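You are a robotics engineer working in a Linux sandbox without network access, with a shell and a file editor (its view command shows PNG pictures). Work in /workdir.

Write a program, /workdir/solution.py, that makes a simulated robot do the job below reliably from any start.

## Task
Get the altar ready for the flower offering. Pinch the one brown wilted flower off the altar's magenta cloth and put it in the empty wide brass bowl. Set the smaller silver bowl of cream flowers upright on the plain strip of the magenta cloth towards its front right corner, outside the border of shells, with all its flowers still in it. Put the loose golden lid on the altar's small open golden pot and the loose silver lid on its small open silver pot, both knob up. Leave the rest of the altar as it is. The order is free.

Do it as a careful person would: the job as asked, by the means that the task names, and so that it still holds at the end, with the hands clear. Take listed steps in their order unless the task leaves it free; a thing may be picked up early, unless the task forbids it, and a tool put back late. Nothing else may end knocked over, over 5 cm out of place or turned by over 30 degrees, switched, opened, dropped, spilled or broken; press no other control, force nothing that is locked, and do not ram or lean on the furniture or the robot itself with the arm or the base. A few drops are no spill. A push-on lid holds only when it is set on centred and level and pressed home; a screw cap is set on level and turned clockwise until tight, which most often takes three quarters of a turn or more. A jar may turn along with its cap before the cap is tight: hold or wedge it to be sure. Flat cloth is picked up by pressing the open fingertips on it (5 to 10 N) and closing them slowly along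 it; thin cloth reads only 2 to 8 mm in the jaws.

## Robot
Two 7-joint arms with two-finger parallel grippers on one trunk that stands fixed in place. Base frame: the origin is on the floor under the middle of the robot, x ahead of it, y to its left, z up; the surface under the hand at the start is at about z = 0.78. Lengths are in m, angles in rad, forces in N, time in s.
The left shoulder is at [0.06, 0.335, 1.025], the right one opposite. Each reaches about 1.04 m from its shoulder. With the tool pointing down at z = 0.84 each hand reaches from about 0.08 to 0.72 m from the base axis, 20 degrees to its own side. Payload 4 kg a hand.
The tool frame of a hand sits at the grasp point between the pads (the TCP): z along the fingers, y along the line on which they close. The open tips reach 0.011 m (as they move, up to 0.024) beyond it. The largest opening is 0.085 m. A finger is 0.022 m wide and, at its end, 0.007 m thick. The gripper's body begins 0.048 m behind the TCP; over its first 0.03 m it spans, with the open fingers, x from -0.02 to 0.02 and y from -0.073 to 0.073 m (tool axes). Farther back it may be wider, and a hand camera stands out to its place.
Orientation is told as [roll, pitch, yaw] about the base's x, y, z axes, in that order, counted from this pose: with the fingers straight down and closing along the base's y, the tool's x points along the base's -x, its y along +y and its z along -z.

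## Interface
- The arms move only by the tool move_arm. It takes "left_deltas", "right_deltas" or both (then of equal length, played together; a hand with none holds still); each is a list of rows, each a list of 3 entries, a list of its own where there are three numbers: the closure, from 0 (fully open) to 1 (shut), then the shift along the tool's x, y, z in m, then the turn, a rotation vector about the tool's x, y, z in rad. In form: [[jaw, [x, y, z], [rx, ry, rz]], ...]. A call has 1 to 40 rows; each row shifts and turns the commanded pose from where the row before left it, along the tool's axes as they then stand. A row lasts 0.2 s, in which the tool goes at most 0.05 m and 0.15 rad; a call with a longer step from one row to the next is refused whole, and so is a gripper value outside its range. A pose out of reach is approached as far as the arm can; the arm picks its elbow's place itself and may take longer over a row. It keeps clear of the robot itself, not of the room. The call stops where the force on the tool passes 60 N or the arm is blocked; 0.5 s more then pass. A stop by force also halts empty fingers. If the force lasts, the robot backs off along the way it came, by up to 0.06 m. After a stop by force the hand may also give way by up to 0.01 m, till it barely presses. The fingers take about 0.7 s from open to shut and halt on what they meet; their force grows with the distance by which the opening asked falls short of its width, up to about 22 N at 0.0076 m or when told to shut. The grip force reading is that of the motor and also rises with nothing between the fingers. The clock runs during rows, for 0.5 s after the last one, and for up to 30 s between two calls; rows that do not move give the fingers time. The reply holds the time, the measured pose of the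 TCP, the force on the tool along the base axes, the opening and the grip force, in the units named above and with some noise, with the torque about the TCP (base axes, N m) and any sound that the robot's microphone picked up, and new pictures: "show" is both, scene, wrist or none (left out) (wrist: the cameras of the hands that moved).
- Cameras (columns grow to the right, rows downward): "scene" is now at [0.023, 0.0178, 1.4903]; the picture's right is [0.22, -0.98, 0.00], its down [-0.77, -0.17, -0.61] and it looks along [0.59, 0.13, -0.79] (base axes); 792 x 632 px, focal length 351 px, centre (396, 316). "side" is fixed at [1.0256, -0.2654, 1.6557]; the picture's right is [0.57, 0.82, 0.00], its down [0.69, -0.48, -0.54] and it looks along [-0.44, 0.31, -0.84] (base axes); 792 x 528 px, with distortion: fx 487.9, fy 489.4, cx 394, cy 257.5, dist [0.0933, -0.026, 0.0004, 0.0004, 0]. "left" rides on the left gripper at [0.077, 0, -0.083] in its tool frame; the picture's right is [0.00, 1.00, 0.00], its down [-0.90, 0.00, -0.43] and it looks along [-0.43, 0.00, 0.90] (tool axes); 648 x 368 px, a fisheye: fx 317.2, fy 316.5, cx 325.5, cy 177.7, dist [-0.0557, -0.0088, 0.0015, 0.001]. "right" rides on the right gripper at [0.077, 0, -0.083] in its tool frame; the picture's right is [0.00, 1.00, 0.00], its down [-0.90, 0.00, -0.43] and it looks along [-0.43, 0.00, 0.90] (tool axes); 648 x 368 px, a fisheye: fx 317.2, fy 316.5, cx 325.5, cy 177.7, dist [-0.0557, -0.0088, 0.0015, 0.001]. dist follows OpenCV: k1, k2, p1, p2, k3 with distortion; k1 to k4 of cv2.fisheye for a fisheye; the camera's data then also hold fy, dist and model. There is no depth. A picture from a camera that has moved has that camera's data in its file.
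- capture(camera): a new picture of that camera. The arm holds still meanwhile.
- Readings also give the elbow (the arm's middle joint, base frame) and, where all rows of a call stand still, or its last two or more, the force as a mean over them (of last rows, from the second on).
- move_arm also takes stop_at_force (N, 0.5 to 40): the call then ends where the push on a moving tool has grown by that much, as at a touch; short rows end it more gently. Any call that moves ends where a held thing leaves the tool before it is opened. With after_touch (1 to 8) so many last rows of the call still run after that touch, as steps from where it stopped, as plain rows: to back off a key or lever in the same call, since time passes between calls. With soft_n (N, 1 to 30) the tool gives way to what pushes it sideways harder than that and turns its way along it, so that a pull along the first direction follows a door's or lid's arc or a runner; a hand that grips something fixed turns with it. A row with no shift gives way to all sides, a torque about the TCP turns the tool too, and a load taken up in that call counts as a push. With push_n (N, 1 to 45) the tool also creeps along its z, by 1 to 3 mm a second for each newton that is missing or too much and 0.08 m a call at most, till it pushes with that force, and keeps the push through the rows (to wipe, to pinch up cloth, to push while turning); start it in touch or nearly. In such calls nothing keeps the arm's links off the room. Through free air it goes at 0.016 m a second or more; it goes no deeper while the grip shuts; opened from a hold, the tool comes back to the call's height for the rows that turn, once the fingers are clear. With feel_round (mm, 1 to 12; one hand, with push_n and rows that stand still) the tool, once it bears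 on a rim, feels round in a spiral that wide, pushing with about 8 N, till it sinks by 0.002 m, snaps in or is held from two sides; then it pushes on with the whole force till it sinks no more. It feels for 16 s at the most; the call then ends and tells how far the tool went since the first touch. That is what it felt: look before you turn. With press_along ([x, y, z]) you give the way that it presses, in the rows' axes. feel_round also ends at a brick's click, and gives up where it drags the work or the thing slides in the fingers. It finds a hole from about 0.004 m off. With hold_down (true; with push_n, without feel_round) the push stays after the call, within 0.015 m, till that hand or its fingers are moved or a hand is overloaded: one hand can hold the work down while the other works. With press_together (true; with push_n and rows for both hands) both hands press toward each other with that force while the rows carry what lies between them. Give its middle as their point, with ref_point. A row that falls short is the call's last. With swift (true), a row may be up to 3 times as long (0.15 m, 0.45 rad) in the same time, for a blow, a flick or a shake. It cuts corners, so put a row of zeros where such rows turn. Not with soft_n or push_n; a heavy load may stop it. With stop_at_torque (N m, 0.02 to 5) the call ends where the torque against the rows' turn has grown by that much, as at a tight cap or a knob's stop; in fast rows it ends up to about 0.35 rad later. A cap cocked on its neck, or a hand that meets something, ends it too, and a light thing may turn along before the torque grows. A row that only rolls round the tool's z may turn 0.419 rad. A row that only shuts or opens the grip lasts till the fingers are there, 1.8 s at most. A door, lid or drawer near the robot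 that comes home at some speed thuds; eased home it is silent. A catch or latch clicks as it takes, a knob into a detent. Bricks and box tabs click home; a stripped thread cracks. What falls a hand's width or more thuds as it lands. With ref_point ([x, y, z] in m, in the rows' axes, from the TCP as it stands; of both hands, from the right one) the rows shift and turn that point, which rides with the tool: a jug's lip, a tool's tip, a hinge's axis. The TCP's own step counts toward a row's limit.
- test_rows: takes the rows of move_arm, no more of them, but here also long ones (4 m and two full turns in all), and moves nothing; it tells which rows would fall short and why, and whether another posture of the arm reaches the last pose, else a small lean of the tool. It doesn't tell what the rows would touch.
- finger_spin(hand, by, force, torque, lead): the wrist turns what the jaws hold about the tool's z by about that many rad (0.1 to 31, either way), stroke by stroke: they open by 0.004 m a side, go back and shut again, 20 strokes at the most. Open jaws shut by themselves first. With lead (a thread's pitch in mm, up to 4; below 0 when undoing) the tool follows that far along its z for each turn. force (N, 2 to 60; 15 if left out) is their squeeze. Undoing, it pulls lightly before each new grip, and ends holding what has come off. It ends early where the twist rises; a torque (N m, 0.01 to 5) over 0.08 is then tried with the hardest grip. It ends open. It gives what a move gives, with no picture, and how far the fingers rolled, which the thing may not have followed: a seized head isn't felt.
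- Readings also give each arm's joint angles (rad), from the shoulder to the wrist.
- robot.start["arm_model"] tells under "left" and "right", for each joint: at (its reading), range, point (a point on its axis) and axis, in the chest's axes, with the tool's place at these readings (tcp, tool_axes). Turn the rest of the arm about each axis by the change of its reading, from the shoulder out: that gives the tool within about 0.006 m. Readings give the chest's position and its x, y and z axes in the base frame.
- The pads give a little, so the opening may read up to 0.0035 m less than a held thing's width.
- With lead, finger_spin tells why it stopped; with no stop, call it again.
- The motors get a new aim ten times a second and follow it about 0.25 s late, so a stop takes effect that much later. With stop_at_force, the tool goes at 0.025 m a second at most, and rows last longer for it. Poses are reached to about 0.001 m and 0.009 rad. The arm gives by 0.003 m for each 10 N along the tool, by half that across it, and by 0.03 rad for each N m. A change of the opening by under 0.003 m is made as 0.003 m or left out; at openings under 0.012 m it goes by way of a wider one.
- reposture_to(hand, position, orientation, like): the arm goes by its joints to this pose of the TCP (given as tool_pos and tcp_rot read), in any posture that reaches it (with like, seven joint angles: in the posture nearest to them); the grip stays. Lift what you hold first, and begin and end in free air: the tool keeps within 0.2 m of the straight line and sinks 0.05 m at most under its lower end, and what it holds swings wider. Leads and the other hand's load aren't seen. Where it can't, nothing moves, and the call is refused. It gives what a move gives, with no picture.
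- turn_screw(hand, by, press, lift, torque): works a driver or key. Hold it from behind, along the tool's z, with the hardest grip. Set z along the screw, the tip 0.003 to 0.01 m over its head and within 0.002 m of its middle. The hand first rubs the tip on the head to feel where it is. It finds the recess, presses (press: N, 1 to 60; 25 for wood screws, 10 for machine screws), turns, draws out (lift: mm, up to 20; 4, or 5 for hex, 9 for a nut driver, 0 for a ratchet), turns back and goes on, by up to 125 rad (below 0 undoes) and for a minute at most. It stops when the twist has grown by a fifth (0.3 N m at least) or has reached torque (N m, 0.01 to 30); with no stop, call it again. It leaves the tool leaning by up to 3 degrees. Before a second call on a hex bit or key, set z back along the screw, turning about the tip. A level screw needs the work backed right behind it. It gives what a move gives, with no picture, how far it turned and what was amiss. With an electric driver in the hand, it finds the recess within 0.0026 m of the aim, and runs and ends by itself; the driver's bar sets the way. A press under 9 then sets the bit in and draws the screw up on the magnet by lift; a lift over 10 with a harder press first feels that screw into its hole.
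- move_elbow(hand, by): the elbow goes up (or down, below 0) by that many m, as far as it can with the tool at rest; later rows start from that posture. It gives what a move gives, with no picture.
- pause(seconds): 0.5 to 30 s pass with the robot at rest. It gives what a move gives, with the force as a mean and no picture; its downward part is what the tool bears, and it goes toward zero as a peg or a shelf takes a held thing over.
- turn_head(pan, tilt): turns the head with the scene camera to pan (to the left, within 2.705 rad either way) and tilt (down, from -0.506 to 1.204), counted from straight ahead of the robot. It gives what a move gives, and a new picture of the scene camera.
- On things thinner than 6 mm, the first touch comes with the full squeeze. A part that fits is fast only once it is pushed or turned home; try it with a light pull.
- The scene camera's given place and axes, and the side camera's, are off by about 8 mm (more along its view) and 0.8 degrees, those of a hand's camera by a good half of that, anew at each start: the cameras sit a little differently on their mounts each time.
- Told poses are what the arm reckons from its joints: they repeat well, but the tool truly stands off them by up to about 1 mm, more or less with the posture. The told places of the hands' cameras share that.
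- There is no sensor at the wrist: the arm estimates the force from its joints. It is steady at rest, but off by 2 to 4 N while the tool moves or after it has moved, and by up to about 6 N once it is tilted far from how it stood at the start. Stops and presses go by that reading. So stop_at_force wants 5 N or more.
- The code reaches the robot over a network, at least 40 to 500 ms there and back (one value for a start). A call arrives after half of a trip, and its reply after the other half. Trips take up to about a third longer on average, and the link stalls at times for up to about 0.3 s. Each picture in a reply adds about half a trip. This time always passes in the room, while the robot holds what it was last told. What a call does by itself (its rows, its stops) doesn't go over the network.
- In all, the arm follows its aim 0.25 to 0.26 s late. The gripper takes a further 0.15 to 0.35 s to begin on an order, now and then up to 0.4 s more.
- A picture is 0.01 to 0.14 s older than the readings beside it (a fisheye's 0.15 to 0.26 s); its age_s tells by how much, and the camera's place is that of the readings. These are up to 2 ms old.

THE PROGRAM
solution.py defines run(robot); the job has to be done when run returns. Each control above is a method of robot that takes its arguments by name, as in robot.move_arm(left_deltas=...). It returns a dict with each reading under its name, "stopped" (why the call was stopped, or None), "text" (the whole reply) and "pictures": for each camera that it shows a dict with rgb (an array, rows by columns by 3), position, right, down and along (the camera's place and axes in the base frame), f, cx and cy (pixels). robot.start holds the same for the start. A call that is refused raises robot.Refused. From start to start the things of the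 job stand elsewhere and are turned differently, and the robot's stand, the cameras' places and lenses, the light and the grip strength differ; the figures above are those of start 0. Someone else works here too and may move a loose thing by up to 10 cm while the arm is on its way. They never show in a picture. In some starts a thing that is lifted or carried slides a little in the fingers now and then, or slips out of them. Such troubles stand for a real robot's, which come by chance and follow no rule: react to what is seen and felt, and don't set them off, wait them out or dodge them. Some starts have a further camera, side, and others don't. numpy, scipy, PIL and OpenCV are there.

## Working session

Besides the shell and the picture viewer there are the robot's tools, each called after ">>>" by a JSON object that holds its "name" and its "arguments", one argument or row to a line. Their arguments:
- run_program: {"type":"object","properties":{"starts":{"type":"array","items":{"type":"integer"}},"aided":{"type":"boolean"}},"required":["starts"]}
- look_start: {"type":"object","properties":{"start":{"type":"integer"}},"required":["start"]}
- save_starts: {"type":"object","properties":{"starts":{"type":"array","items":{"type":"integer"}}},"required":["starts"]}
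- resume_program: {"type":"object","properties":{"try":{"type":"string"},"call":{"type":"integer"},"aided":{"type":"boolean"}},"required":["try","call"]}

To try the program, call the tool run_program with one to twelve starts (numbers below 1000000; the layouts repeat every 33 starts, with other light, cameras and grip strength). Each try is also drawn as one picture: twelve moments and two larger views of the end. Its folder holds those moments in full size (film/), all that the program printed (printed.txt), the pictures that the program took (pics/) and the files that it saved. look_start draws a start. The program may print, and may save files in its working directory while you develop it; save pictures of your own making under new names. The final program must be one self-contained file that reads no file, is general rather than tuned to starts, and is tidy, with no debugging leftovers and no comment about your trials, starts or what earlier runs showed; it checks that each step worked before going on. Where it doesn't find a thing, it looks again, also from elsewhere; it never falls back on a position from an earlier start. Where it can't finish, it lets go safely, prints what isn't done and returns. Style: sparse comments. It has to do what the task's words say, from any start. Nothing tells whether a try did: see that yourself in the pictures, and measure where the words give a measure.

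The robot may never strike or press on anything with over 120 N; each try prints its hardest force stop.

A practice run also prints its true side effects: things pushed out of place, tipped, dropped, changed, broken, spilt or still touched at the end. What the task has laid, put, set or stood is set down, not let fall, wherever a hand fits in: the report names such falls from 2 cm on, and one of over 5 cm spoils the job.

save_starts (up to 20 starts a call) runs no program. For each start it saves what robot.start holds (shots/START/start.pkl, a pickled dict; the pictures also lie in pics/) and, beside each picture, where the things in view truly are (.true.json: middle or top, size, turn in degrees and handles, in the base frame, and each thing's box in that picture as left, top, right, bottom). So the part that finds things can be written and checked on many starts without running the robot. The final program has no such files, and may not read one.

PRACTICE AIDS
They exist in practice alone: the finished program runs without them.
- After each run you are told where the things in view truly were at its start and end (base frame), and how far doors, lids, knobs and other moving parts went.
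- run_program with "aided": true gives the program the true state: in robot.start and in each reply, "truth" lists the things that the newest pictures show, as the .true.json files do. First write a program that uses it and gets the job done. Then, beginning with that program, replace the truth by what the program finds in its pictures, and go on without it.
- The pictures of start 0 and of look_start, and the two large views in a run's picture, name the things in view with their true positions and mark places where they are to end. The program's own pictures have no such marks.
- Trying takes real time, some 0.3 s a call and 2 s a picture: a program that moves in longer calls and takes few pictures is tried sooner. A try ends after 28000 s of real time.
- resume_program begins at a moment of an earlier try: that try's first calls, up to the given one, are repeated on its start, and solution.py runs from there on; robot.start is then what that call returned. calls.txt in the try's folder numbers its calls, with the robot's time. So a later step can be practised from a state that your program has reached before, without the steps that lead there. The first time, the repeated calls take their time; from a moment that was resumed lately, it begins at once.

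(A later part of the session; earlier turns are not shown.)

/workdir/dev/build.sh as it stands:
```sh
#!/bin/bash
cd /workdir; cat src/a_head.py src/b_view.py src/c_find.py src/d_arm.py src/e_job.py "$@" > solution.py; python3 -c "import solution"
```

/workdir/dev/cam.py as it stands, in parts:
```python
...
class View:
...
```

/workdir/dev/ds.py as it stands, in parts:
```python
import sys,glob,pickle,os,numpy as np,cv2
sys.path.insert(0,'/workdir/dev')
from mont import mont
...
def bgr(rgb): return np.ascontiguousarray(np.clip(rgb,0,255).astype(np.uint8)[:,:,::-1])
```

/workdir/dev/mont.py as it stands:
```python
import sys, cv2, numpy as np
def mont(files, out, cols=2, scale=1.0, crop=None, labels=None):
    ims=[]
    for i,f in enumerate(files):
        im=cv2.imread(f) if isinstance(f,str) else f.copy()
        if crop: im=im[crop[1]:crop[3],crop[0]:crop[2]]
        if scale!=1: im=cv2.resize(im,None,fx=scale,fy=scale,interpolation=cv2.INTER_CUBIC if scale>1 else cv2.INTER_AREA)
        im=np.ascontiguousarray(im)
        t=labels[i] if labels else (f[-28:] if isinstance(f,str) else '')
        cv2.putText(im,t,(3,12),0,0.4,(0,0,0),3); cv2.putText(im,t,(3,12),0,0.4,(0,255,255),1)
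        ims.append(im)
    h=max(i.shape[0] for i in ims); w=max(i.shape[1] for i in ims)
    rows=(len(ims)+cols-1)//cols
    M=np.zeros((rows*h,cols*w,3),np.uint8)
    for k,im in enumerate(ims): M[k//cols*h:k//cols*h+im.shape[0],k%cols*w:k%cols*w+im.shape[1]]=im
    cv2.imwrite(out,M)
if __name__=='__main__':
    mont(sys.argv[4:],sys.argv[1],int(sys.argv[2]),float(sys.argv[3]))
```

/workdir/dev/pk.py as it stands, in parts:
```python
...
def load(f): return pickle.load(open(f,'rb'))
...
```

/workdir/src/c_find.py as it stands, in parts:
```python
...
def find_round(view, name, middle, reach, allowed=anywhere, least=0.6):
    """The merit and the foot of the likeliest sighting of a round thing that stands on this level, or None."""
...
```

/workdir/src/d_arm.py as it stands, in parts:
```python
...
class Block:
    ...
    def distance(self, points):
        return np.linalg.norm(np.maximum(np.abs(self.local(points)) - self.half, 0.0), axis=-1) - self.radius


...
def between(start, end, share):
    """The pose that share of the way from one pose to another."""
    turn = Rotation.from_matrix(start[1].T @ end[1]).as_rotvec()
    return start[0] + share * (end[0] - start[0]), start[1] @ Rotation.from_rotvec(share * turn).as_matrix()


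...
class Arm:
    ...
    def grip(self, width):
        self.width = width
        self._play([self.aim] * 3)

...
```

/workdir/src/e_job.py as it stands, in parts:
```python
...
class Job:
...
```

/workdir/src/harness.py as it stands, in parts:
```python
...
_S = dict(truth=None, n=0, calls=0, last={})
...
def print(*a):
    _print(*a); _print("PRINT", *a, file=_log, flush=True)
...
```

View /tmp/a.png

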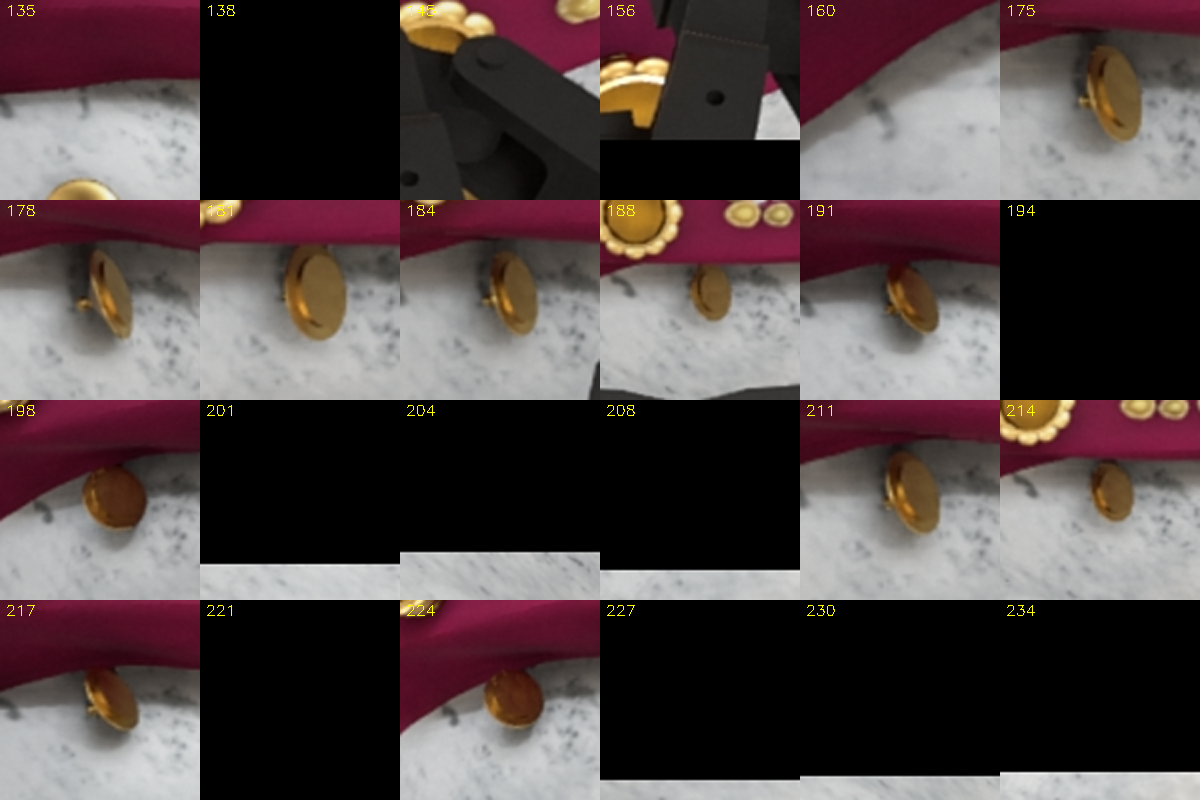

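>>> {"name": "run_program", "arguments": {
  "starts": [206,207,208,209,210,211,212,215,216,217,218]
}}

```text
start 206: the program ran to its end; ended at 284 s after 166 calls; force stops 0; side effects: none; picture: runs/032_start206/film.png
truly, at the start (base frame, m): wilted jasmine flower middle [0.708, -0.244, 0.857], turned -18.0 degrees; brass offering bowl middle [0.5, -0.12, 0.802], turned 179.0 degrees; small flower bowl middle [0.62, -0.051, 0.797], turned -90.0 degrees; magenta cloth top [0.765, -0.263, 0.855], turned -92.0 degrees; golden turmeric pot lid middle [0.427, 0.094, 0.792], turned -40.0 degrees; golden turmeric pot middle [0.724, 0.172, 0.868], turned 48.0 degrees; silver kumkum pot lid middle [0.438, 0.165, 0.799], turned 89.0 degrees; silver kumkum pot middle [0.848, 0.146, 0.867], turned -90.0 degrees; white tube rack middle [0.517, -0.425, 0.9], turned -88.0 degrees; shallow white basket middle [0.517, -0.425, 0.953], turned -88.0 degrees; teaspoon middle [0.495, 0.035, 0.787], turned -82.0 degrees; cowrie shell middle [0.696, -0.173, 0.86], turned 92.0 degrees; cowrie shell middle [0.698, -0.148, 0.859], turned 87.0 degrees; cream jasmine flower middle [0.602, -0.051, 0.808], turned -24.0 degrees; cream jasmine flower middle [0.614, -0.069, 0.808], turned 13.0 degrees; cowrie shell middle [0.699, -0.122, 0.86], turned -93.0 degrees
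truly, at the end (base frame, m): wilted jasmine flower middle [0.424, -0.1, 0.787], turned 69.0 degrees; brass offering bowl middle [0.425, -0.099, 0.802], turned 180.0 degrees; small flower bowl middle [0.763, -0.263, 0.872], turned -70.0 degrees; magenta cloth top [0.765, -0.263, 0.855], turned -92.0 degrees; golden turmeric pot lid middle [0.723, 0.172, 0.89], turned -22.0 degrees; golden turmeric pot middle [0.723, 0.172, 0.868], turned 47.0 degrees; silver kumkum pot lid middle [0.849, 0.146, 0.896], turned 101.0 degrees; silver kumkum pot middle [0.849, 0.146, 0.867], turned -89.0 degrees; white tube rack middle [0.517, -0.425, 0.9], turned -88.0 degrees; shallow white basket middle [0.517, -0.425, 0.953], turned -88.0 degrees; long cotton wick middle [0.537, 0.562, 0.84], turned -150.0 degrees; tamarind paste dish middle [0.51, 0.44, 0.787], turned -90.0 degrees; brass oil lamp middle [0.55, 0.57, 0.815], turned -150.0 degrees; soap paste dish middle [0.51, -0.628, 0.787], turned -90.0 degrees; steel water pot middle [0.635, -0.482, 0.813], turned -90.0 degrees
The altar is ready.

start 207: the program ran to its end; ended at 256 s after 163 calls; force stops 0; side effects: none; picture: runs/032_start207/film.png
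truly, at the start (base frame, m): wilted jasmine flower middle [0.717, -0.179, 0.857], turned -105.0 degrees; brass offering bowl middle [0.515, -0.085, 0.802], turned -90.0 degrees; small flower bowl middle [0.62, -0.001, 0.797], turned -90.0 degrees; magenta cloth top [0.765, -0.213, 0.855], turned -92.0 degrees; golden turmeric pot lid middle [0.38, 0.238, 0.792], turned -118.0 degrees; golden turmeric pot middle [0.744, 0.207, 0.868], turned 22.0 degrees; silver kumkum pot lid middle [0.499, 0.322, 0.799], turned -173.0 degrees; silver kumkum pot middle [0.842, 0.222, 0.867], turned 162.0 degrees; white tube rack middle [0.517, -0.375, 0.9], turned -88.0 degrees; shallow white basket middle [0.517, -0.375, 0.953], turned -88.0 degrees; soap paste dish middle [0.51, -0.578, 0.787], turned -90.0 degrees; teaspoon middle [0.495, 0.085, 0.787], turned -82.0 degrees; steel water jug middle [0.55, -0.68, 0.843], turned -90.0 degrees; cowrie shell middle [0.708, 0.14, 0.86], turned 92.0 degrees; cowrie shell middle [0.706, 0.118, 0.859], turned 93.0 degrees; cowrie shell middle [0.707, 0.088, 0.86], turned -97.0 degrees
truly, at the end (base frame, m): wilted jasmine flower middle [0.515, -0.087, 0.787], turned 11.0 degrees; brass offering bowl middle [0.515, -0.085, 0.802], turned -90.0 degrees; small flower bowl middle [0.764, -0.216, 0.872], turned -61.0 degrees; magenta cloth top [0.765, -0.213, 0.855], turned -92.0 degrees; golden turmeric pot lid middle [0.743, 0.209, 0.889], turned -80.0 degrees; golden turmeric pot middle [0.743, 0.208, 0.867], turned 17.0 degrees; silver kumkum pot lid middle [0.841, 0.222, 0.896], turned -178.0 degrees; silver kumkum pot middle [0.841, 0.221, 0.867], turned 161.0 degrees; white tube rack middle [0.517, -0.375, 0.9], turned -88.0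 degrees; shallow white basket middle [0.517, -0.375, 0.953], turned -88.0 degrees; tamarind paste dish middle [0.51, 0.49, 0.787], turned -90.0 degrees; long cotton wick middle [0.537, 0.612, 0.84], turned -150.0 degrees; soap paste dish middle [0.51, -0.578, 0.787], turned -90.0 degrees; brass oil lamp middle [0.55, 0.62, 0.815], turned -150.0 degrees; steel water jug middle [0.55, -0.68, 0.843], turned -90.0 degrees; steel water pot middle [0.635, -0.432, 0.813], turned -90.0 degrees
The altar is ready.

start 208: the program ran to its end; ended at 296 s after 154 calls; force stops 0; side effects: none; picture: runs/032_start208/film.png
truly, at the start (base frame, m): wilted jasmine flower middle [0.725, -0.256, 0.857], turned -42.0 degrees; brass offering bowl middle [0.515, -0.135, 0.802], turned -90.0 degrees; small flower bowl middle [0.62, -0.051, 0.797], turned -90.0 degrees; magenta cloth top [0.765, -0.263, 0.855], turned -92.0 degrees; golden turmeric pot lid middle [0.362, 0.026, 0.792], turned 152.0 degrees; golden turmeric pot middle [0.748, 0.16, 0.868], turned 145.0 degrees; silver kumkum pot lid middle [0.402, 0.307, 0.799], turned 129.0 degrees; silver kumkum pot middle [0.816, 0.144, 0.867], turned 6.0 degrees; white tube rack middle [0.517, -0.425, 0.9], turned -88.0 degrees; shallow white basket middle [0.517, -0.425, 0.953], turned -88.0 degrees; teaspoon middle [0.495, 0.035, 0.787], turned -82.0 degrees; cream jasmine flower middle [0.602, -0.051, 0.808], turned -24.0 degrees; cowrie shell middle [0.696, -0.173, 0.86], turned 92.0 degrees; cream jasmine flower middle [0.614, -0.069, 0.808], turned 13.0 degrees; cowrie shell middle [0.698, -0.148, 0.859], turned 87.0 degrees; cowrie shell middle [0.699, -0.122, 0.86], turned -93.0 degrees
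truly, at the end (base frame, m): wilted jasmine flower middle [0.514, -0.135, 0.787], turned -25.0 degrees; brass offering bowl middle [0.515, -0.135, 0.802], turned -90.0 degrees; small flower bowl middle [0.765, -0.264, 0.872], turned -71.0 degrees; magenta cloth top [0.765, -0.263, 0.855], turned -92.0 degrees; golden turmeric pot lid middle [0.747, 0.159, 0.89], turned -173.0 degrees; golden turmeric pot middle [0.748, 0.16, 0.868], turned 145.0 degrees; silver kumkum pot lid middle [0.816, 0.144, 0.896], turned 172.0 degrees; silver kumkum pot middle [0.816, 0.144, 0.867], turned 6.0 degrees; white tube rack middle [0.517, -0.425, 0.9], turned -88.0 degrees; shallow white basket middle [0.517, -0.425, 0.953], turned -88.0 degrees; long cotton wick middle [0.537, 0.562, 0.84], turned -150.0 degrees; tamarind paste dish middle [0.51, 0.44, 0.787], turned -90.0 degrees; brass oil lamp middle [0.55, 0.57, 0.815], turned -150.0 degrees; soap paste dish middle [0.51, -0.628, 0.787], turned -90.0 degrees; steel water pot middle [0.635, -0.482, 0.813], turned -90.0 degrees
The altar is ready.

start 209: the program ran to its end; ended at 238 s after 143 calls; force stops 0; side effects: none; picture: runs/032_start209/film.png
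truly, at the start (base frame, m): wilted jasmine flower middle [0.72, -0.191, 0.857], turned -90.0 degrees; brass offering bowl middle [0.515, -0.085, 0.802], turned -90.0 degrees; small flower bowl middle [0.62, -0.001, 0.797], turned -90.0 degrees; magenta cloth top [0.765, -0.213, 0.855], turned -92.0 degrees; golden turmeric pot lid middle [0.481, 0.287, 0.792], turned 93.0 degrees; golden turmeric pot middle [0.744, 0.205, 0.868], turned 141.0 degrees; silver kumkum pot lid middle [0.359, 0.357, 0.799], turned -164.0 degrees; silver kumkum pot middle [0.828, 0.223, 0.867], turned -15.0 degrees; white tube rack middle [0.517, -0.375, 0.9], turned -88.0 degrees; shallow white basket middle [0.517, -0.375, 0.953], turned -88.0 degrees; teaspoon middle [0.495, 0.085, 0.787], turned -82.0 degrees; cowrie shell middle [0.708, 0.14, 0.86], turned 92.0 degrees; cowrie shell middle [0.706, 0.118, 0.859], turned 93.0 degrees; cowrie shell middle [0.707, 0.088, 0.86], turned -97.0 degrees; cream jasmine flower middle [0.615, 0.016, 0.808], turned 176.0 degrees; cowrie shell middle [0.728, 0.146, 0.859], turned 1.0 degrees
truly, at the end (base frame, m): wilted jasmine flower middle [0.513, -0.087, 0.787], turned 6.0 degrees; brass offering bowl middle [0.515, -0.085, 0.802], turned -90.0 degrees; small flower bowl middle [0.764, -0.216, 0.872], turned -62.0 degrees; magenta cloth top [0.765, -0.213, 0.855], turned -92.0 degrees; golden turmeric pot lid middle [0.743, 0.205, 0.89], turned 92.0 degrees; golden turmeric pot middle [0.744, 0.205, 0.868], turned 142.0 degrees; silver kumkum pot lid middle [0.829, 0.223, 0.896], turned -118.0 degrees; silver kumkum pot middle [0.828, 0.221, 0.867], turned -14.0 degrees; white tube rack middle [0.517, -0.375, 0.9], turned -88.0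 degrees; shallow white basket middle [0.517, -0.375, 0.953], turned -88.0 degrees; tamarind paste dish middle [0.51, 0.49, 0.787], turned -90.0 degrees; long cotton wick middle [0.537, 0.612, 0.84], turned -150.0 degrees; soap paste dish middle [0.51, -0.578, 0.787], turned -90.0 degrees; brass oil lamp middle [0.55, 0.62, 0.815], turned -150.0 degrees; steel water pot middle [0.635, -0.432, 0.813], turned -90.0 degrees; steel water jug middle [0.55, -0.68, 0.843], turned -90.0 degrees
The altar is ready.

start 210: the program ran to its end; ended at 264 s after 161 calls; force stops 0; side effects: none; picture: runs/032_start210/film.png
truly, at the start (base frame, m): wilted jasmine flower middle [0.707, -0.206, 0.857], turned 132.0 degrees; brass offering bowl middle [0.515, -0.085, 0.802], turned -90.0 degrees; small flower bowl middle [0.62, -0.001, 0.797], turned -90.0 degrees; magenta cloth top [0.765, -0.212, 0.855], turned -92.0 degrees; golden turmeric pot lid middle [0.35, 0.088, 0.792], turned 43.0 degrees; golden turmeric pot middle [0.76, 0.199, 0.868], turned -90.0 degrees; silver kumkum pot lid middle [0.41, 0.331, 0.799], turned 3.0 degrees; silver kumkum pot middle [0.837, 0.218, 0.867], turned 56.0 degrees; white tube rack middle [0.517, -0.375, 0.9], turned -88.0 degrees; shallow white basket middle [0.517, -0.375, 0.953], turned -88.0 degrees; teaspoon middle [0.495, 0.085, 0.787], turned -82.0 degrees; cowrie shell middle [0.696, -0.123, 0.86], turned 92.0 degrees; cowrie shell middle [0.698, -0.098, 0.859], turned 87.0 degrees; cream jasmine flower middle [0.614, -0.018, 0.808], turned 13.0 degrees; cream jasmine flower middle [0.602, -0.001, 0.808], turned -24.0 degrees; cowrie shell middle [0.699, -0.072, 0.86], turned -93.0 degrees
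truly, at the end (base frame, m): wilted jasmine flower middle [0.465, -0.053, 0.787], turned 156.0 degrees; brass offering bowl middle [0.465, -0.053, 0.802], turned -90.0 degrees; small flower bowl middle [0.765, -0.212, 0.872], turned -72.0 degrees; magenta cloth top [0.765, -0.212, 0.855], turned -92.0 degrees; golden turmeric pot lid middle [0.759, 0.199, 0.89], turned 58.0 degrees; golden turmeric pot middle [0.759, 0.198, 0.868], turned -91.0 degrees; silver kumkum pot lid middle [0.837, 0.219, 0.896], turned 34.0 degrees; silver kumkum pot middle [0.837, 0.218, 0.867], turned 56.0 degrees; white tube rack middle [0.517, -0.375, 0.9], turned -88.0 degrees; shallow white basket middle [0.517, -0.375, 0.953], turned -88.0 degrees; tamarind paste dish middle [0.51, 0.49, 0.787], turned -90.0 degrees; long cotton wick middle [0.536, 0.612, 0.84], turned -150.0 degrees; soap paste dish middle [0.51, -0.578, 0.787], turned -90.0 degrees; brass oil lamp middle [0.55, 0.62, 0.815], turned -150.0 degrees; steel water jug middle [0.55, -0.68, 0.843], turned -90.0 degrees; steel water pot middle [0.636, -0.432, 0.813], turned -90.0 degrees
The altar is ready.

start 211: the program ran to its end; ended at 262 s after 153 calls; force stops 0; side effects: none; picture: runs/032_start211/film.png
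truly, at the start (base frame, m): wilted jasmine flower middle [0.733, -0.253, 0.857], turned 153.0 degrees; brass offering bowl middle [0.498, -0.135, 0.802], turned 57.0 degrees; small flower bowl middle [0.62, -0.051, 0.797], turned -90.0 degrees; magenta cloth top [0.765, -0.263, 0.855], turned -92.0 degrees; golden turmeric pot lid middle [0.502, 0.26, 0.792], turned 114.0 degrees; golden turmeric pot middle [0.708, 0.155, 0.868], turned -36.0 degrees; silver kumkum pot lid middle [0.424, 0.024, 0.799], turned 9.0 degrees; silver kumkum pot middle [0.836, 0.15, 0.867], turned -73.0 degrees; white tube rack middle [0.517, -0.425, 0.9], turned -88.0 degrees; shallow white basket middle [0.517, -0.425, 0.953], turned -88.0 degrees; teaspoon middle [0.495, 0.035, 0.787], turned -82.0 degrees; cowrie shell middle [0.708, 0.09, 0.86], turned 92.0 degrees; cowrie shell middle [0.706, 0.068, 0.859], turned 93.0 degrees; cowrie shell middle [0.707, 0.038, 0.86], turned -97.0 degrees; cowrie shell middle [0.728, 0.096, 0.859], turned 1.0 degrees; cowrie shell middle [0.696, -0.173, 0.86], turned 92.0 degrees
truly, at the end (base frame, m): wilted jasmine flower middle [0.498, -0.136, 0.787], turned 169.0 degrees; brass offering bowl middle [0.498, -0.135, 0.802], turned 57.0 degrees; small flower bowl middle [0.764, -0.265, 0.872], turned -71.0 degrees; magenta cloth top [0.765, -0.263, 0.855], turned -92.0 degrees; golden turmeric pot lid middle [0.707, 0.154, 0.889], turned 99.0 degrees; golden turmeric pot middle [0.708, 0.155, 0.868], turned -36.0 degrees; silver kumkum pot lid middle [0.836, 0.15, 0.896], turned 38.0 degrees; silver kumkum pot middle [0.836, 0.15, 0.867], turned -73.0 degrees; white tube rack middle [0.517, -0.425, 0.9], turned -88.0 degrees; shallow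 white basket middle [0.517, -0.425, 0.953], turned -88.0 degrees; tamarind paste dish middle [0.51, 0.44, 0.787], turned -90.0 degrees; long cotton wick middle [0.537, 0.562, 0.84], turned -150.0 degrees; brass oil lamp middle [0.55, 0.57, 0.815], turned -150.0 degrees; soap paste dish middle [0.51, -0.628, 0.787], turned -90.0 degrees; steel water pot middle [0.635, -0.482, 0.813], turned -90.0 degrees
The altar is ready.

start 212: the program ran to its end; ended at 344 s after 178 calls; force stops 0; side effects: none; picture: runs/032_start212/film.png
truly, at the start (base frame, m): wilted jasmine flower middle [0.702, -0.196, 0.858], turned -171.0 degrees; brass offering bowl middle [0.498, -0.102, 0.802], turned 61.0 degrees; small flower bowl middle [0.62, -0.001, 0.797], turned -90.0 degrees; magenta cloth top [0.765, -0.213, 0.855], turned -92.0 degrees; golden turmeric pot lid middle [0.376, 0.011, 0.792], turned 72.0 degrees; golden turmeric pot middle [0.762, 0.226, 0.868], turned 87.0 degrees; silver kumkum pot lid middle [0.363, 0.195, 0.799], turned -176.0 degrees; silver kumkum pot middle [0.848, 0.196, 0.867], turned -90.0 degrees; white tube rack middle [0.517, -0.375, 0.9], turned -88.0 degrees; teaspoon middle [0.495, 0.085, 0.787], turned -82.0 degrees; shallow white basket middle [0.517, -0.375, 0.953], turned -88.0 degrees; cowrie shell middle [0.708, 0.14, 0.86], turned 92.0 degrees; cowrie shell middle [0.706, 0.118, 0.859], turned 93.0 degrees; oiled cotton wick middle [0.682, 0.31, 0.824], turned -70.0 degrees; cowrie shell middle [0.707, 0.088, 0.86], turned -97.0 degrees; cream jasmine flower middle [0.615, 0.016, 0.808], turned 176.0 degrees
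truly, at the end (base frame, m): wilted jasmine flower middle [0.497, -0.103, 0.787], turned -106.0 degrees; brass offering bowl middle [0.498, -0.102, 0.802], turned 61.0 degrees; small flower bowl middle [0.765, -0.214, 0.872], turned -74.0 degrees; magenta cloth top [0.765, -0.213, 0.855], turned -92.0 degrees; golden turmeric pot lid middle [0.761, 0.226, 0.89], turned 63.0 degrees; golden turmeric pot middle [0.762, 0.226, 0.868], turned 87.0 degrees; silver kumkum pot lid middle [0.848, 0.197, 0.896], turned -120.0 degrees; silver kumkum pot middle [0.848, 0.196, 0.867], turned -90.0 degrees; white tube rack middle [0.517, -0.375, 0.9], turned -88.0 degrees; shallow white basket middle [0.517, -0.375, 0.953], turned -88.0 degrees; tamarind paste dish middle [0.51, 0.49, 0.787], turned -90.0 degrees; long cotton wick middle [0.537, 0.612, 0.84], turned -150.0 degrees; soap paste dish middle [0.51, -0.578, 0.787], turned -90.0 degrees; brass oil lamp middle [0.55, 0.62, 0.815], turned -150.0 degrees; steel water jug middle [0.55, -0.68, 0.843], turned -90.0 degrees; steel water pot middle [0.635, -0.432, 0.813], turned -90.0 degrees
the silver lid slipped out of the fingers
the golden lid slipped out of the fingers
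The altar is ready.

start 215: the program ran to its end; ended at 276 s after 167 calls; force stops 0; side effects: none; picture: runs/032_start215/film.png
truly, at the start (base frame, m): wilted jasmine flower middle [0.72, -0.241, 0.857], turned -90.0 degrees; brass offering bowl middle [0.515, -0.135, 0.802], turned -90.0 degrees; small flower bowl middle [0.62, -0.051, 0.797], turned -90.0 degrees; magenta cloth top [0.765, -0.263, 0.855], turned -92.0 degrees; golden turmeric pot lid middle [0.393, 0.062, 0.792], turned 118.0 degrees; golden turmeric pot middle [0.775, 0.148, 0.868], turned -78.0 degrees; silver kumkum pot lid middle [0.504, 0.237, 0.799], turned 161.0 degrees; silver kumkum pot middle [0.85, 0.17, 0.867], turned 149.0 degrees; white tube rack middle [0.517, -0.425, 0.9], turned -88.0 degrees; shallow white basket middle [0.517, -0.425, 0.953], turned -88.0 degrees; oiled cotton wick middle [0.682, 0.26, 0.824], turned -70.0 degrees; oiled cotton wick middle [0.713, 0.257, 0.824], turned -54.0 degrees; camphor lump middle [0.692, 0.304, 0.816], turned -48.0 degrees; five-wick brass lamp middle [0.65, 0.296, 0.802], turned -90.0 degrees; cowrie shell middle [0.708, 0.09, 0.86], turned 92.0 degrees; tamarind paste dish middle [0.51, 0.44, 0.787], turned -90.0 degrees
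truly, at the end (base frame, m): wilted jasmine flower middle [0.514, -0.137, 0.787], turned -5.0 degrees; brass offering bowl middle [0.515, -0.135, 0.802], turned -90.0 degrees; small flower bowl middle [0.765, -0.265, 0.872], turned -69.0 degrees; magenta cloth top [0.765, -0.263, 0.855], turned -92.0 degrees; golden turmeric pot lid middle [0.773, 0.149, 0.89], turned 140.0 degrees; golden turmeric pot middle [0.774, 0.148, 0.868], turned -81.0 degrees; silver kumkum pot lid middle [0.85, 0.169, 0.896], turned 161.0 degrees; silver kumkum pot middle [0.85, 0.17, 0.867], turned 149.0 degrees; white tube rack middle [0.517, -0.425, 0.9], turned -88.0 degrees; shallow white basket middle [0.517, -0.425, 0.953], turned -88.0 degrees; tamarind paste dish middle [0.51, 0.44, 0.787], turned -90.0 degrees; long cotton wick middle [0.537, 0.562, 0.84], turned -150.0 degrees; brass oil lamp middle [0.55, 0.57, 0.815], turned -150.0 degrees; soap paste dish middle [0.51, -0.628, 0.787], turned -90.0 degrees; steel water pot middle [0.635, -0.482, 0.813], turned -90.0 degrees
the grip missed the golden lid's knob
The altar is ready.

start 216: the program ran to its end; ended at 243 s after 150 calls; force stops 0; side effects: none; picture: runs/032_start216/film.png
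truly, at the start (base frame, m): wilted jasmine flower middle [0.72, -0.291, 0.857], turned -90.0 degrees; brass offering bowl middle [0.515, -0.185, 0.802], turned -90.0 degrees; small flower bowl middle [0.62, -0.101, 0.797], turned -90.0 degrees; magenta cloth top [0.765, -0.313, 0.855], turned -92.0 degrees; golden turmeric pot lid middle [0.453, 0.174, 0.792], turned -28.0 degrees; golden turmeric pot middle [0.78, 0.103, 0.868], turned 48.0 degrees; silver kumkum pot lid middle [0.536, 0.14, 0.799], turned -149.0 degrees; silver kumkum pot middle [0.867, 0.099, 0.867], turned 3.0 degrees; white tube rack middle [0.517, -0.475, 0.9], turned -88.0 degrees; shallow white basket middle [0.517, -0.475, 0.953], turned -88.0 degrees; teaspoon middle [0.495, -0.015, 0.787], turned -82.0 degrees; cowrie shell middle [0.708, 0.04, 0.86], turned 92.0 degrees; cowrie shell middle [0.706, 0.018, 0.859], turned 93.0 degrees; cowrie shell middle [0.707, -0.012, 0.86], turned -97.0 degrees; cowrie shell middle [0.728, 0.046, 0.859], turned 1.0 degrees; cowrie shell middle [0.705, -0.041, 0.86], turned 101.0 degrees
truly, at the end (base frame, m): wilted jasmine flower middle [0.513, -0.185, 0.787], turned -16.0 degrees; brass offering bowl middle [0.515, -0.185, 0.802], turned -90.0 degrees; small flower bowl middle [0.765, -0.316, 0.872], turned -73.0 degrees; magenta cloth top [0.765, -0.313, 0.855], turned -92.0 degrees; golden turmeric pot lid middle [0.778, 0.104, 0.89], turned -28.0 degrees; golden turmeric pot middle [0.779, 0.103, 0.868], turned 47.0 degrees; silver kumkum pot lid middle [0.866, 0.098, 0.896], turned -159.0 degrees; silver kumkum pot middle [0.867, 0.099, 0.867], turned 4.0 degrees; white tube rack middle [0.517, -0.475, 0.9], turned -88.0 degrees;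 shallow white basket middle [0.517, -0.475, 0.953], turned -88.0 degrees; long cotton wick middle [0.537, 0.512, 0.84], turned -150.0 degrees; tamarind paste dish middle [0.51, 0.39, 0.787], turned -90.0 degrees; brass oil lamp middle [0.55, 0.52, 0.815], turned -150.0 degrees
The altar is ready.

start 217: the program ran to its end; ended at 275 s after 150 calls; force stops 0; side effects: none; picture: runs/032_start217/film.png
truly, at the start (base frame, m): wilted jasmine flower middle [0.716, -0.258, 0.857], turned -176.0 degrees; brass offering bowl middle [0.515, -0.135, 0.802], turned -90.0 degrees; small flower bowl middle [0.62, -0.051, 0.797], turned -90.0 degrees; magenta cloth top [0.765, -0.263, 0.855], turned -92.0 degrees; golden turmeric pot lid middle [0.475, 0.167, 0.792], turned 109.0 degrees; golden turmeric pot middle [0.714, 0.172, 0.868], turned 49.0 degrees; silver kumkum pot lid middle [0.416, 0.234, 0.799], turned -177.0 degrees; silver kumkum pot middle [0.845, 0.159, 0.867], turned 150.0 degrees; white tube rack middle [0.517, -0.425, 0.9], turned -88.0 degrees; shallow white basket middle [0.517, -0.425, 0.953], turned -88.0 degrees; soap paste dish middle [0.51, -0.628, 0.787], turned -90.0 degrees; steel water jug middle [0.55, -0.73, 0.843], turned -90.0 degrees; teaspoon middle [0.495, 0.035, 0.787], turned -82.0 degrees; steel water pot middle [0.635, -0.482, 0.813], turned -90.0 degrees
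truly, at the end (base frame, m): wilted jasmine flower middle [0.515, -0.136, 0.787], turned -159.0 degrees; brass offering bowl middle [0.515, -0.135, 0.802], turned -90.0 degrees; small flower bowl middle [0.764, -0.264, 0.872], turned -70.0 degrees; magenta cloth top [0.765, -0.263, 0.855], turned -92.0 degrees; golden turmeric pot lid middle [0.714, 0.172, 0.89], turned 116.0 degrees; golden turmeric pot middle [0.714, 0.172, 0.868], turned 50.0 degrees; silver kumkum pot lid middle [0.846, 0.159, 0.896], turned -141.0 degrees; silver kumkum pot middle [0.846, 0.159, 0.867], turned 151.0 degrees; white tube rack middle [0.517, -0.425, 0.9], turned -88.0 degrees; shallow white basket middle [0.517, -0.425, 0.953], turned -88.0 degrees; long cotton wick middle [0.537, 0.562, 0.84], turned -150.0 degrees; tamarind paste dish middle [0.51, 0.44, 0.787], turned -90.0 degrees; brass oil lamp middle [0.55, 0.57, 0.815], turned -150.0 degrees; soap paste dish middle [0.51, -0.628, 0.787], turned -90.0 degrees; steel water pot middle [0.635, -0.482, 0.813], turned -90.0 degrees
The altar is ready.

start 218: the program ran to its end; ended at 281 s after 175 calls; force stops 0; side effects: none; picture: runs/032_start218/film.png
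truly, at the start (base frame, m): wilted jasmine flower middle [0.719, -0.25, 0.857], turned -133.0 degrees; brass offering bowl middle [0.515, -0.135, 0.802], turned -90.0 degrees; small flower bowl middle [0.62, -0.051, 0.797], turned -90.0 degrees; magenta cloth top [0.765, -0.263, 0.855], turned -92.0 degrees; golden turmeric pot lid middle [0.422, 0.042, 0.792], turned 104.0 degrees; golden turmeric pot middle [0.76, 0.149, 0.868], turned -90.0 degrees; silver kumkum pot lid middle [0.526, 0.188, 0.799], turned 122.0 degrees; silver kumkum pot middle [0.841, 0.164, 0.867], turned -97.0 degrees; white tube rack middle [0.517, -0.425, 0.9], turned -88.0 degrees; shallow white basket middle [0.517, -0.425, 0.953], turned -88.0 degrees; teaspoon middle [0.495, 0.035, 0.787], turned -82.0 degrees; oiled cotton wick middle [0.682, 0.26, 0.824], turned -70.0 degrees; soap paste dish middle [0.51, -0.628, 0.787], turned -90.0 degrees; cowrie shell middle [0.708, 0.09, 0.86], turned 92.0 degrees; steel water jug middle [0.55, -0.73, 0.843], turned -90.0 degrees; cowrie shell middle [0.706, 0.068, 0.859], turned 93.0 degrees
truly, at the end (base frame, m): wilted jasmine flower middle [0.515, -0.135, 0.787], turned -87.0 degrees; brass offering bowl middle [0.515, -0.135, 0.802], turned -90.0 degrees; small flower bowl middle [0.766, -0.266, 0.872], turned -69.0 degrees; magenta cloth top [0.765, -0.263, 0.855], turned -92.0 degrees; golden turmeric pot lid middle [0.759, 0.149, 0.89], turned 141.0 degrees; golden turmeric pot middle [0.76, 0.149, 0.868], turned -90.0 degrees; silver kumkum pot lid middle [0.841, 0.164, 0.896], turned 134.0 degrees; silver kumkum pot middle [0.841, 0.163, 0.867], turned -98.0 degrees; white tube rack middle [0.517, -0.425, 0.9], turned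 -88.0 degrees; shallow white basket middle [0.517, -0.425, 0.953], turned -88.0 degrees; tamarind paste dish middle [0.51, 0.44, 0.787], turned -90.0 degrees; long cotton wick middle [0.537, 0.562, 0.84], turned -150.0 degrees; brass oil lamp middle [0.55, 0.57, 0.815], turned -150.0 degrees; soap paste dish middle [0.51, -0.628, 0.787], turned -90.0 degrees; steel water pot middle [0.635, -0.482, 0.813], turned -90.0 degrees
the grip missed the golden lid's knob
The altar is ready.
```

```bash
cd /workdir && cat >> dev/ds.py <<'E'
import json
def pic(f):
    j=json.load(open(f[:-4]+'.json')); j={k:(np.array(x) if isinstance(x,list) else x) for k,x in j.items()}
    j['rgb']=cv2.imread(f)[:,:,::-1]
    return View(j)
E
cat > /tmp/p.py <<'E'
import sys; sys.path.insert(0,'/workdir/dev')
from ds import *
rows=[]
for s,P in ((215,[0.393,0.062,0.78]),(218,[0.422,0.042,0.78])):
    ims=[]
    for f in sorted(glob.glob(f'runs/032_start{s}/pics/*left.png'))[-5:]:
        v=pic(f); r=find_round(v,'golden lid',np.array(P),0.12)
        print(s,f[-12:-9],np.round(v.position,3),r and np.round(r[1],4))
        c=cv2.resize(bgr(v.rgb),None,fx=0.45,fy=0.45,interpolation=cv2.INTER_AREA)
        cv2.putText(c,f[-12:-9],(5,15),0,0.5,(0,255,255),1); ims.append(c)
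    rows.append(np.hstack(ims))
cv2.imwrite('/tmp/a.png',np.vstack(rows))
E
python3 /tmp/p.py; tail -42 runs/032_start218/calls.txt | head -24 | tr '\n' ';'
```

```text
215 173 [0.417 0.044 0.964] [ 0.3928 -0.0239  0.78  ]
215 176 [0.404 0.054 1.082] [ 0.3945 -0.0233  0.78  ]
215 179 [ 0.411 -0.038  0.964] [ 0.392  -0.0204  0.78  ]
215 186 [0.768 0.153 1.038] None
215 196 [0.813 0.14  1.03 ] None
218 181 [0.447 0.023 0.965] [ 0.3531 -0.0138  0.78  ]
218 185 [0.433 0.033 1.082] [ 0.351  -0.0136  0.78  ]
218 188 [ 0.368 -0.036  0.965] [ 0.3501 -0.0164  0.78  ]
218 195 [0.753 0.151 1.036] None
218 204 [0.798 0.139 1.029] None
134 216.7 s move_arm;135 218.6 s move_arm;136 219.8 s move_arm;137 220.9 s pause;138 221.1 s capture;139 222.6 s move_arm;140 226.2 s move_arm;141 227.4 s pause;142 227.5 s capture;143 228.8 s move_arm;144 231.7 s move_arm;145 233.5 s move_arm;146 234.7 s pause;147 236.3 s move_arm;148 237.9 s move_arm;149 239.2 s move_arm;150 240.4 s pause;151 240.5 s capture;152 242.8 s move_arm;153 244.0 s pause;154 244.1 s capture;155 246.3 s move_arm;156 247.4 s pause;157 247.5 s capture;
```

View /tmp/a.png

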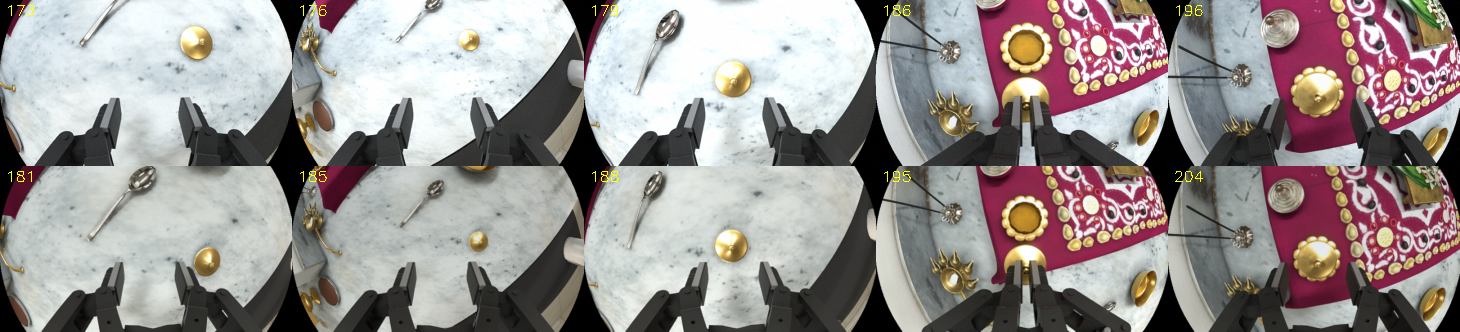

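```bash
cd /workdir && cat > src/droplid.py <<'E'


# ===== emulated lid drops at the altar's edge (development only) =====
_PENDING = ["golden lid", "silver lid"]
_play0 = Arm._play
def _play_drop(self, poses, **options):
    if self.load and self.load.name in _PENDING and "close_in" in [f.function for f in _inspect.stack()[:5]]:
        rng = np.random.default_rng(len(_PENDING) + int(abs(self.robot.start["right_tool_pos"][0]) * 1e4 + abs(self.robot.start["left_tool_pos"][1]) * 1e8))
        _PENDING.remove(self.load.name)
        poses = [self.aim, *poses]
        gaps = [float(_S["job"].altar.distance(t + a @ self.load.foot)) for t, a in poses]
        want = max(rng.uniform(0.002, 0.02), min(gaps) + 1e-5)
        k = max(next(i for i, g in enumerate(gaps) if g < want), 1)
        _play0(self, poses[1:k] + [between(poses[k - 1], poses[k], np.clip((want - gaps[k - 1]) / (gaps[k] - gaps[k - 1]), 0, 1))])
        width = self.width
        self.grip(0.025)
        print("(emulated drop)", self.load.name, np.round(self.tcp, 3), round(want, 3))
        self.grip(width)
        self.halted = True
        return False
    return _play0(self, poses, **options)
Arm._play = _play_drop
_init3 = Job.__init__
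def _init4(self, robot):
    _init3(self, robot); self.undone = self.undone[2:]
Job.__init__ = _init4
E
dev/build.sh src/harness.py src/droplid.py
```

```text
(no output)
```

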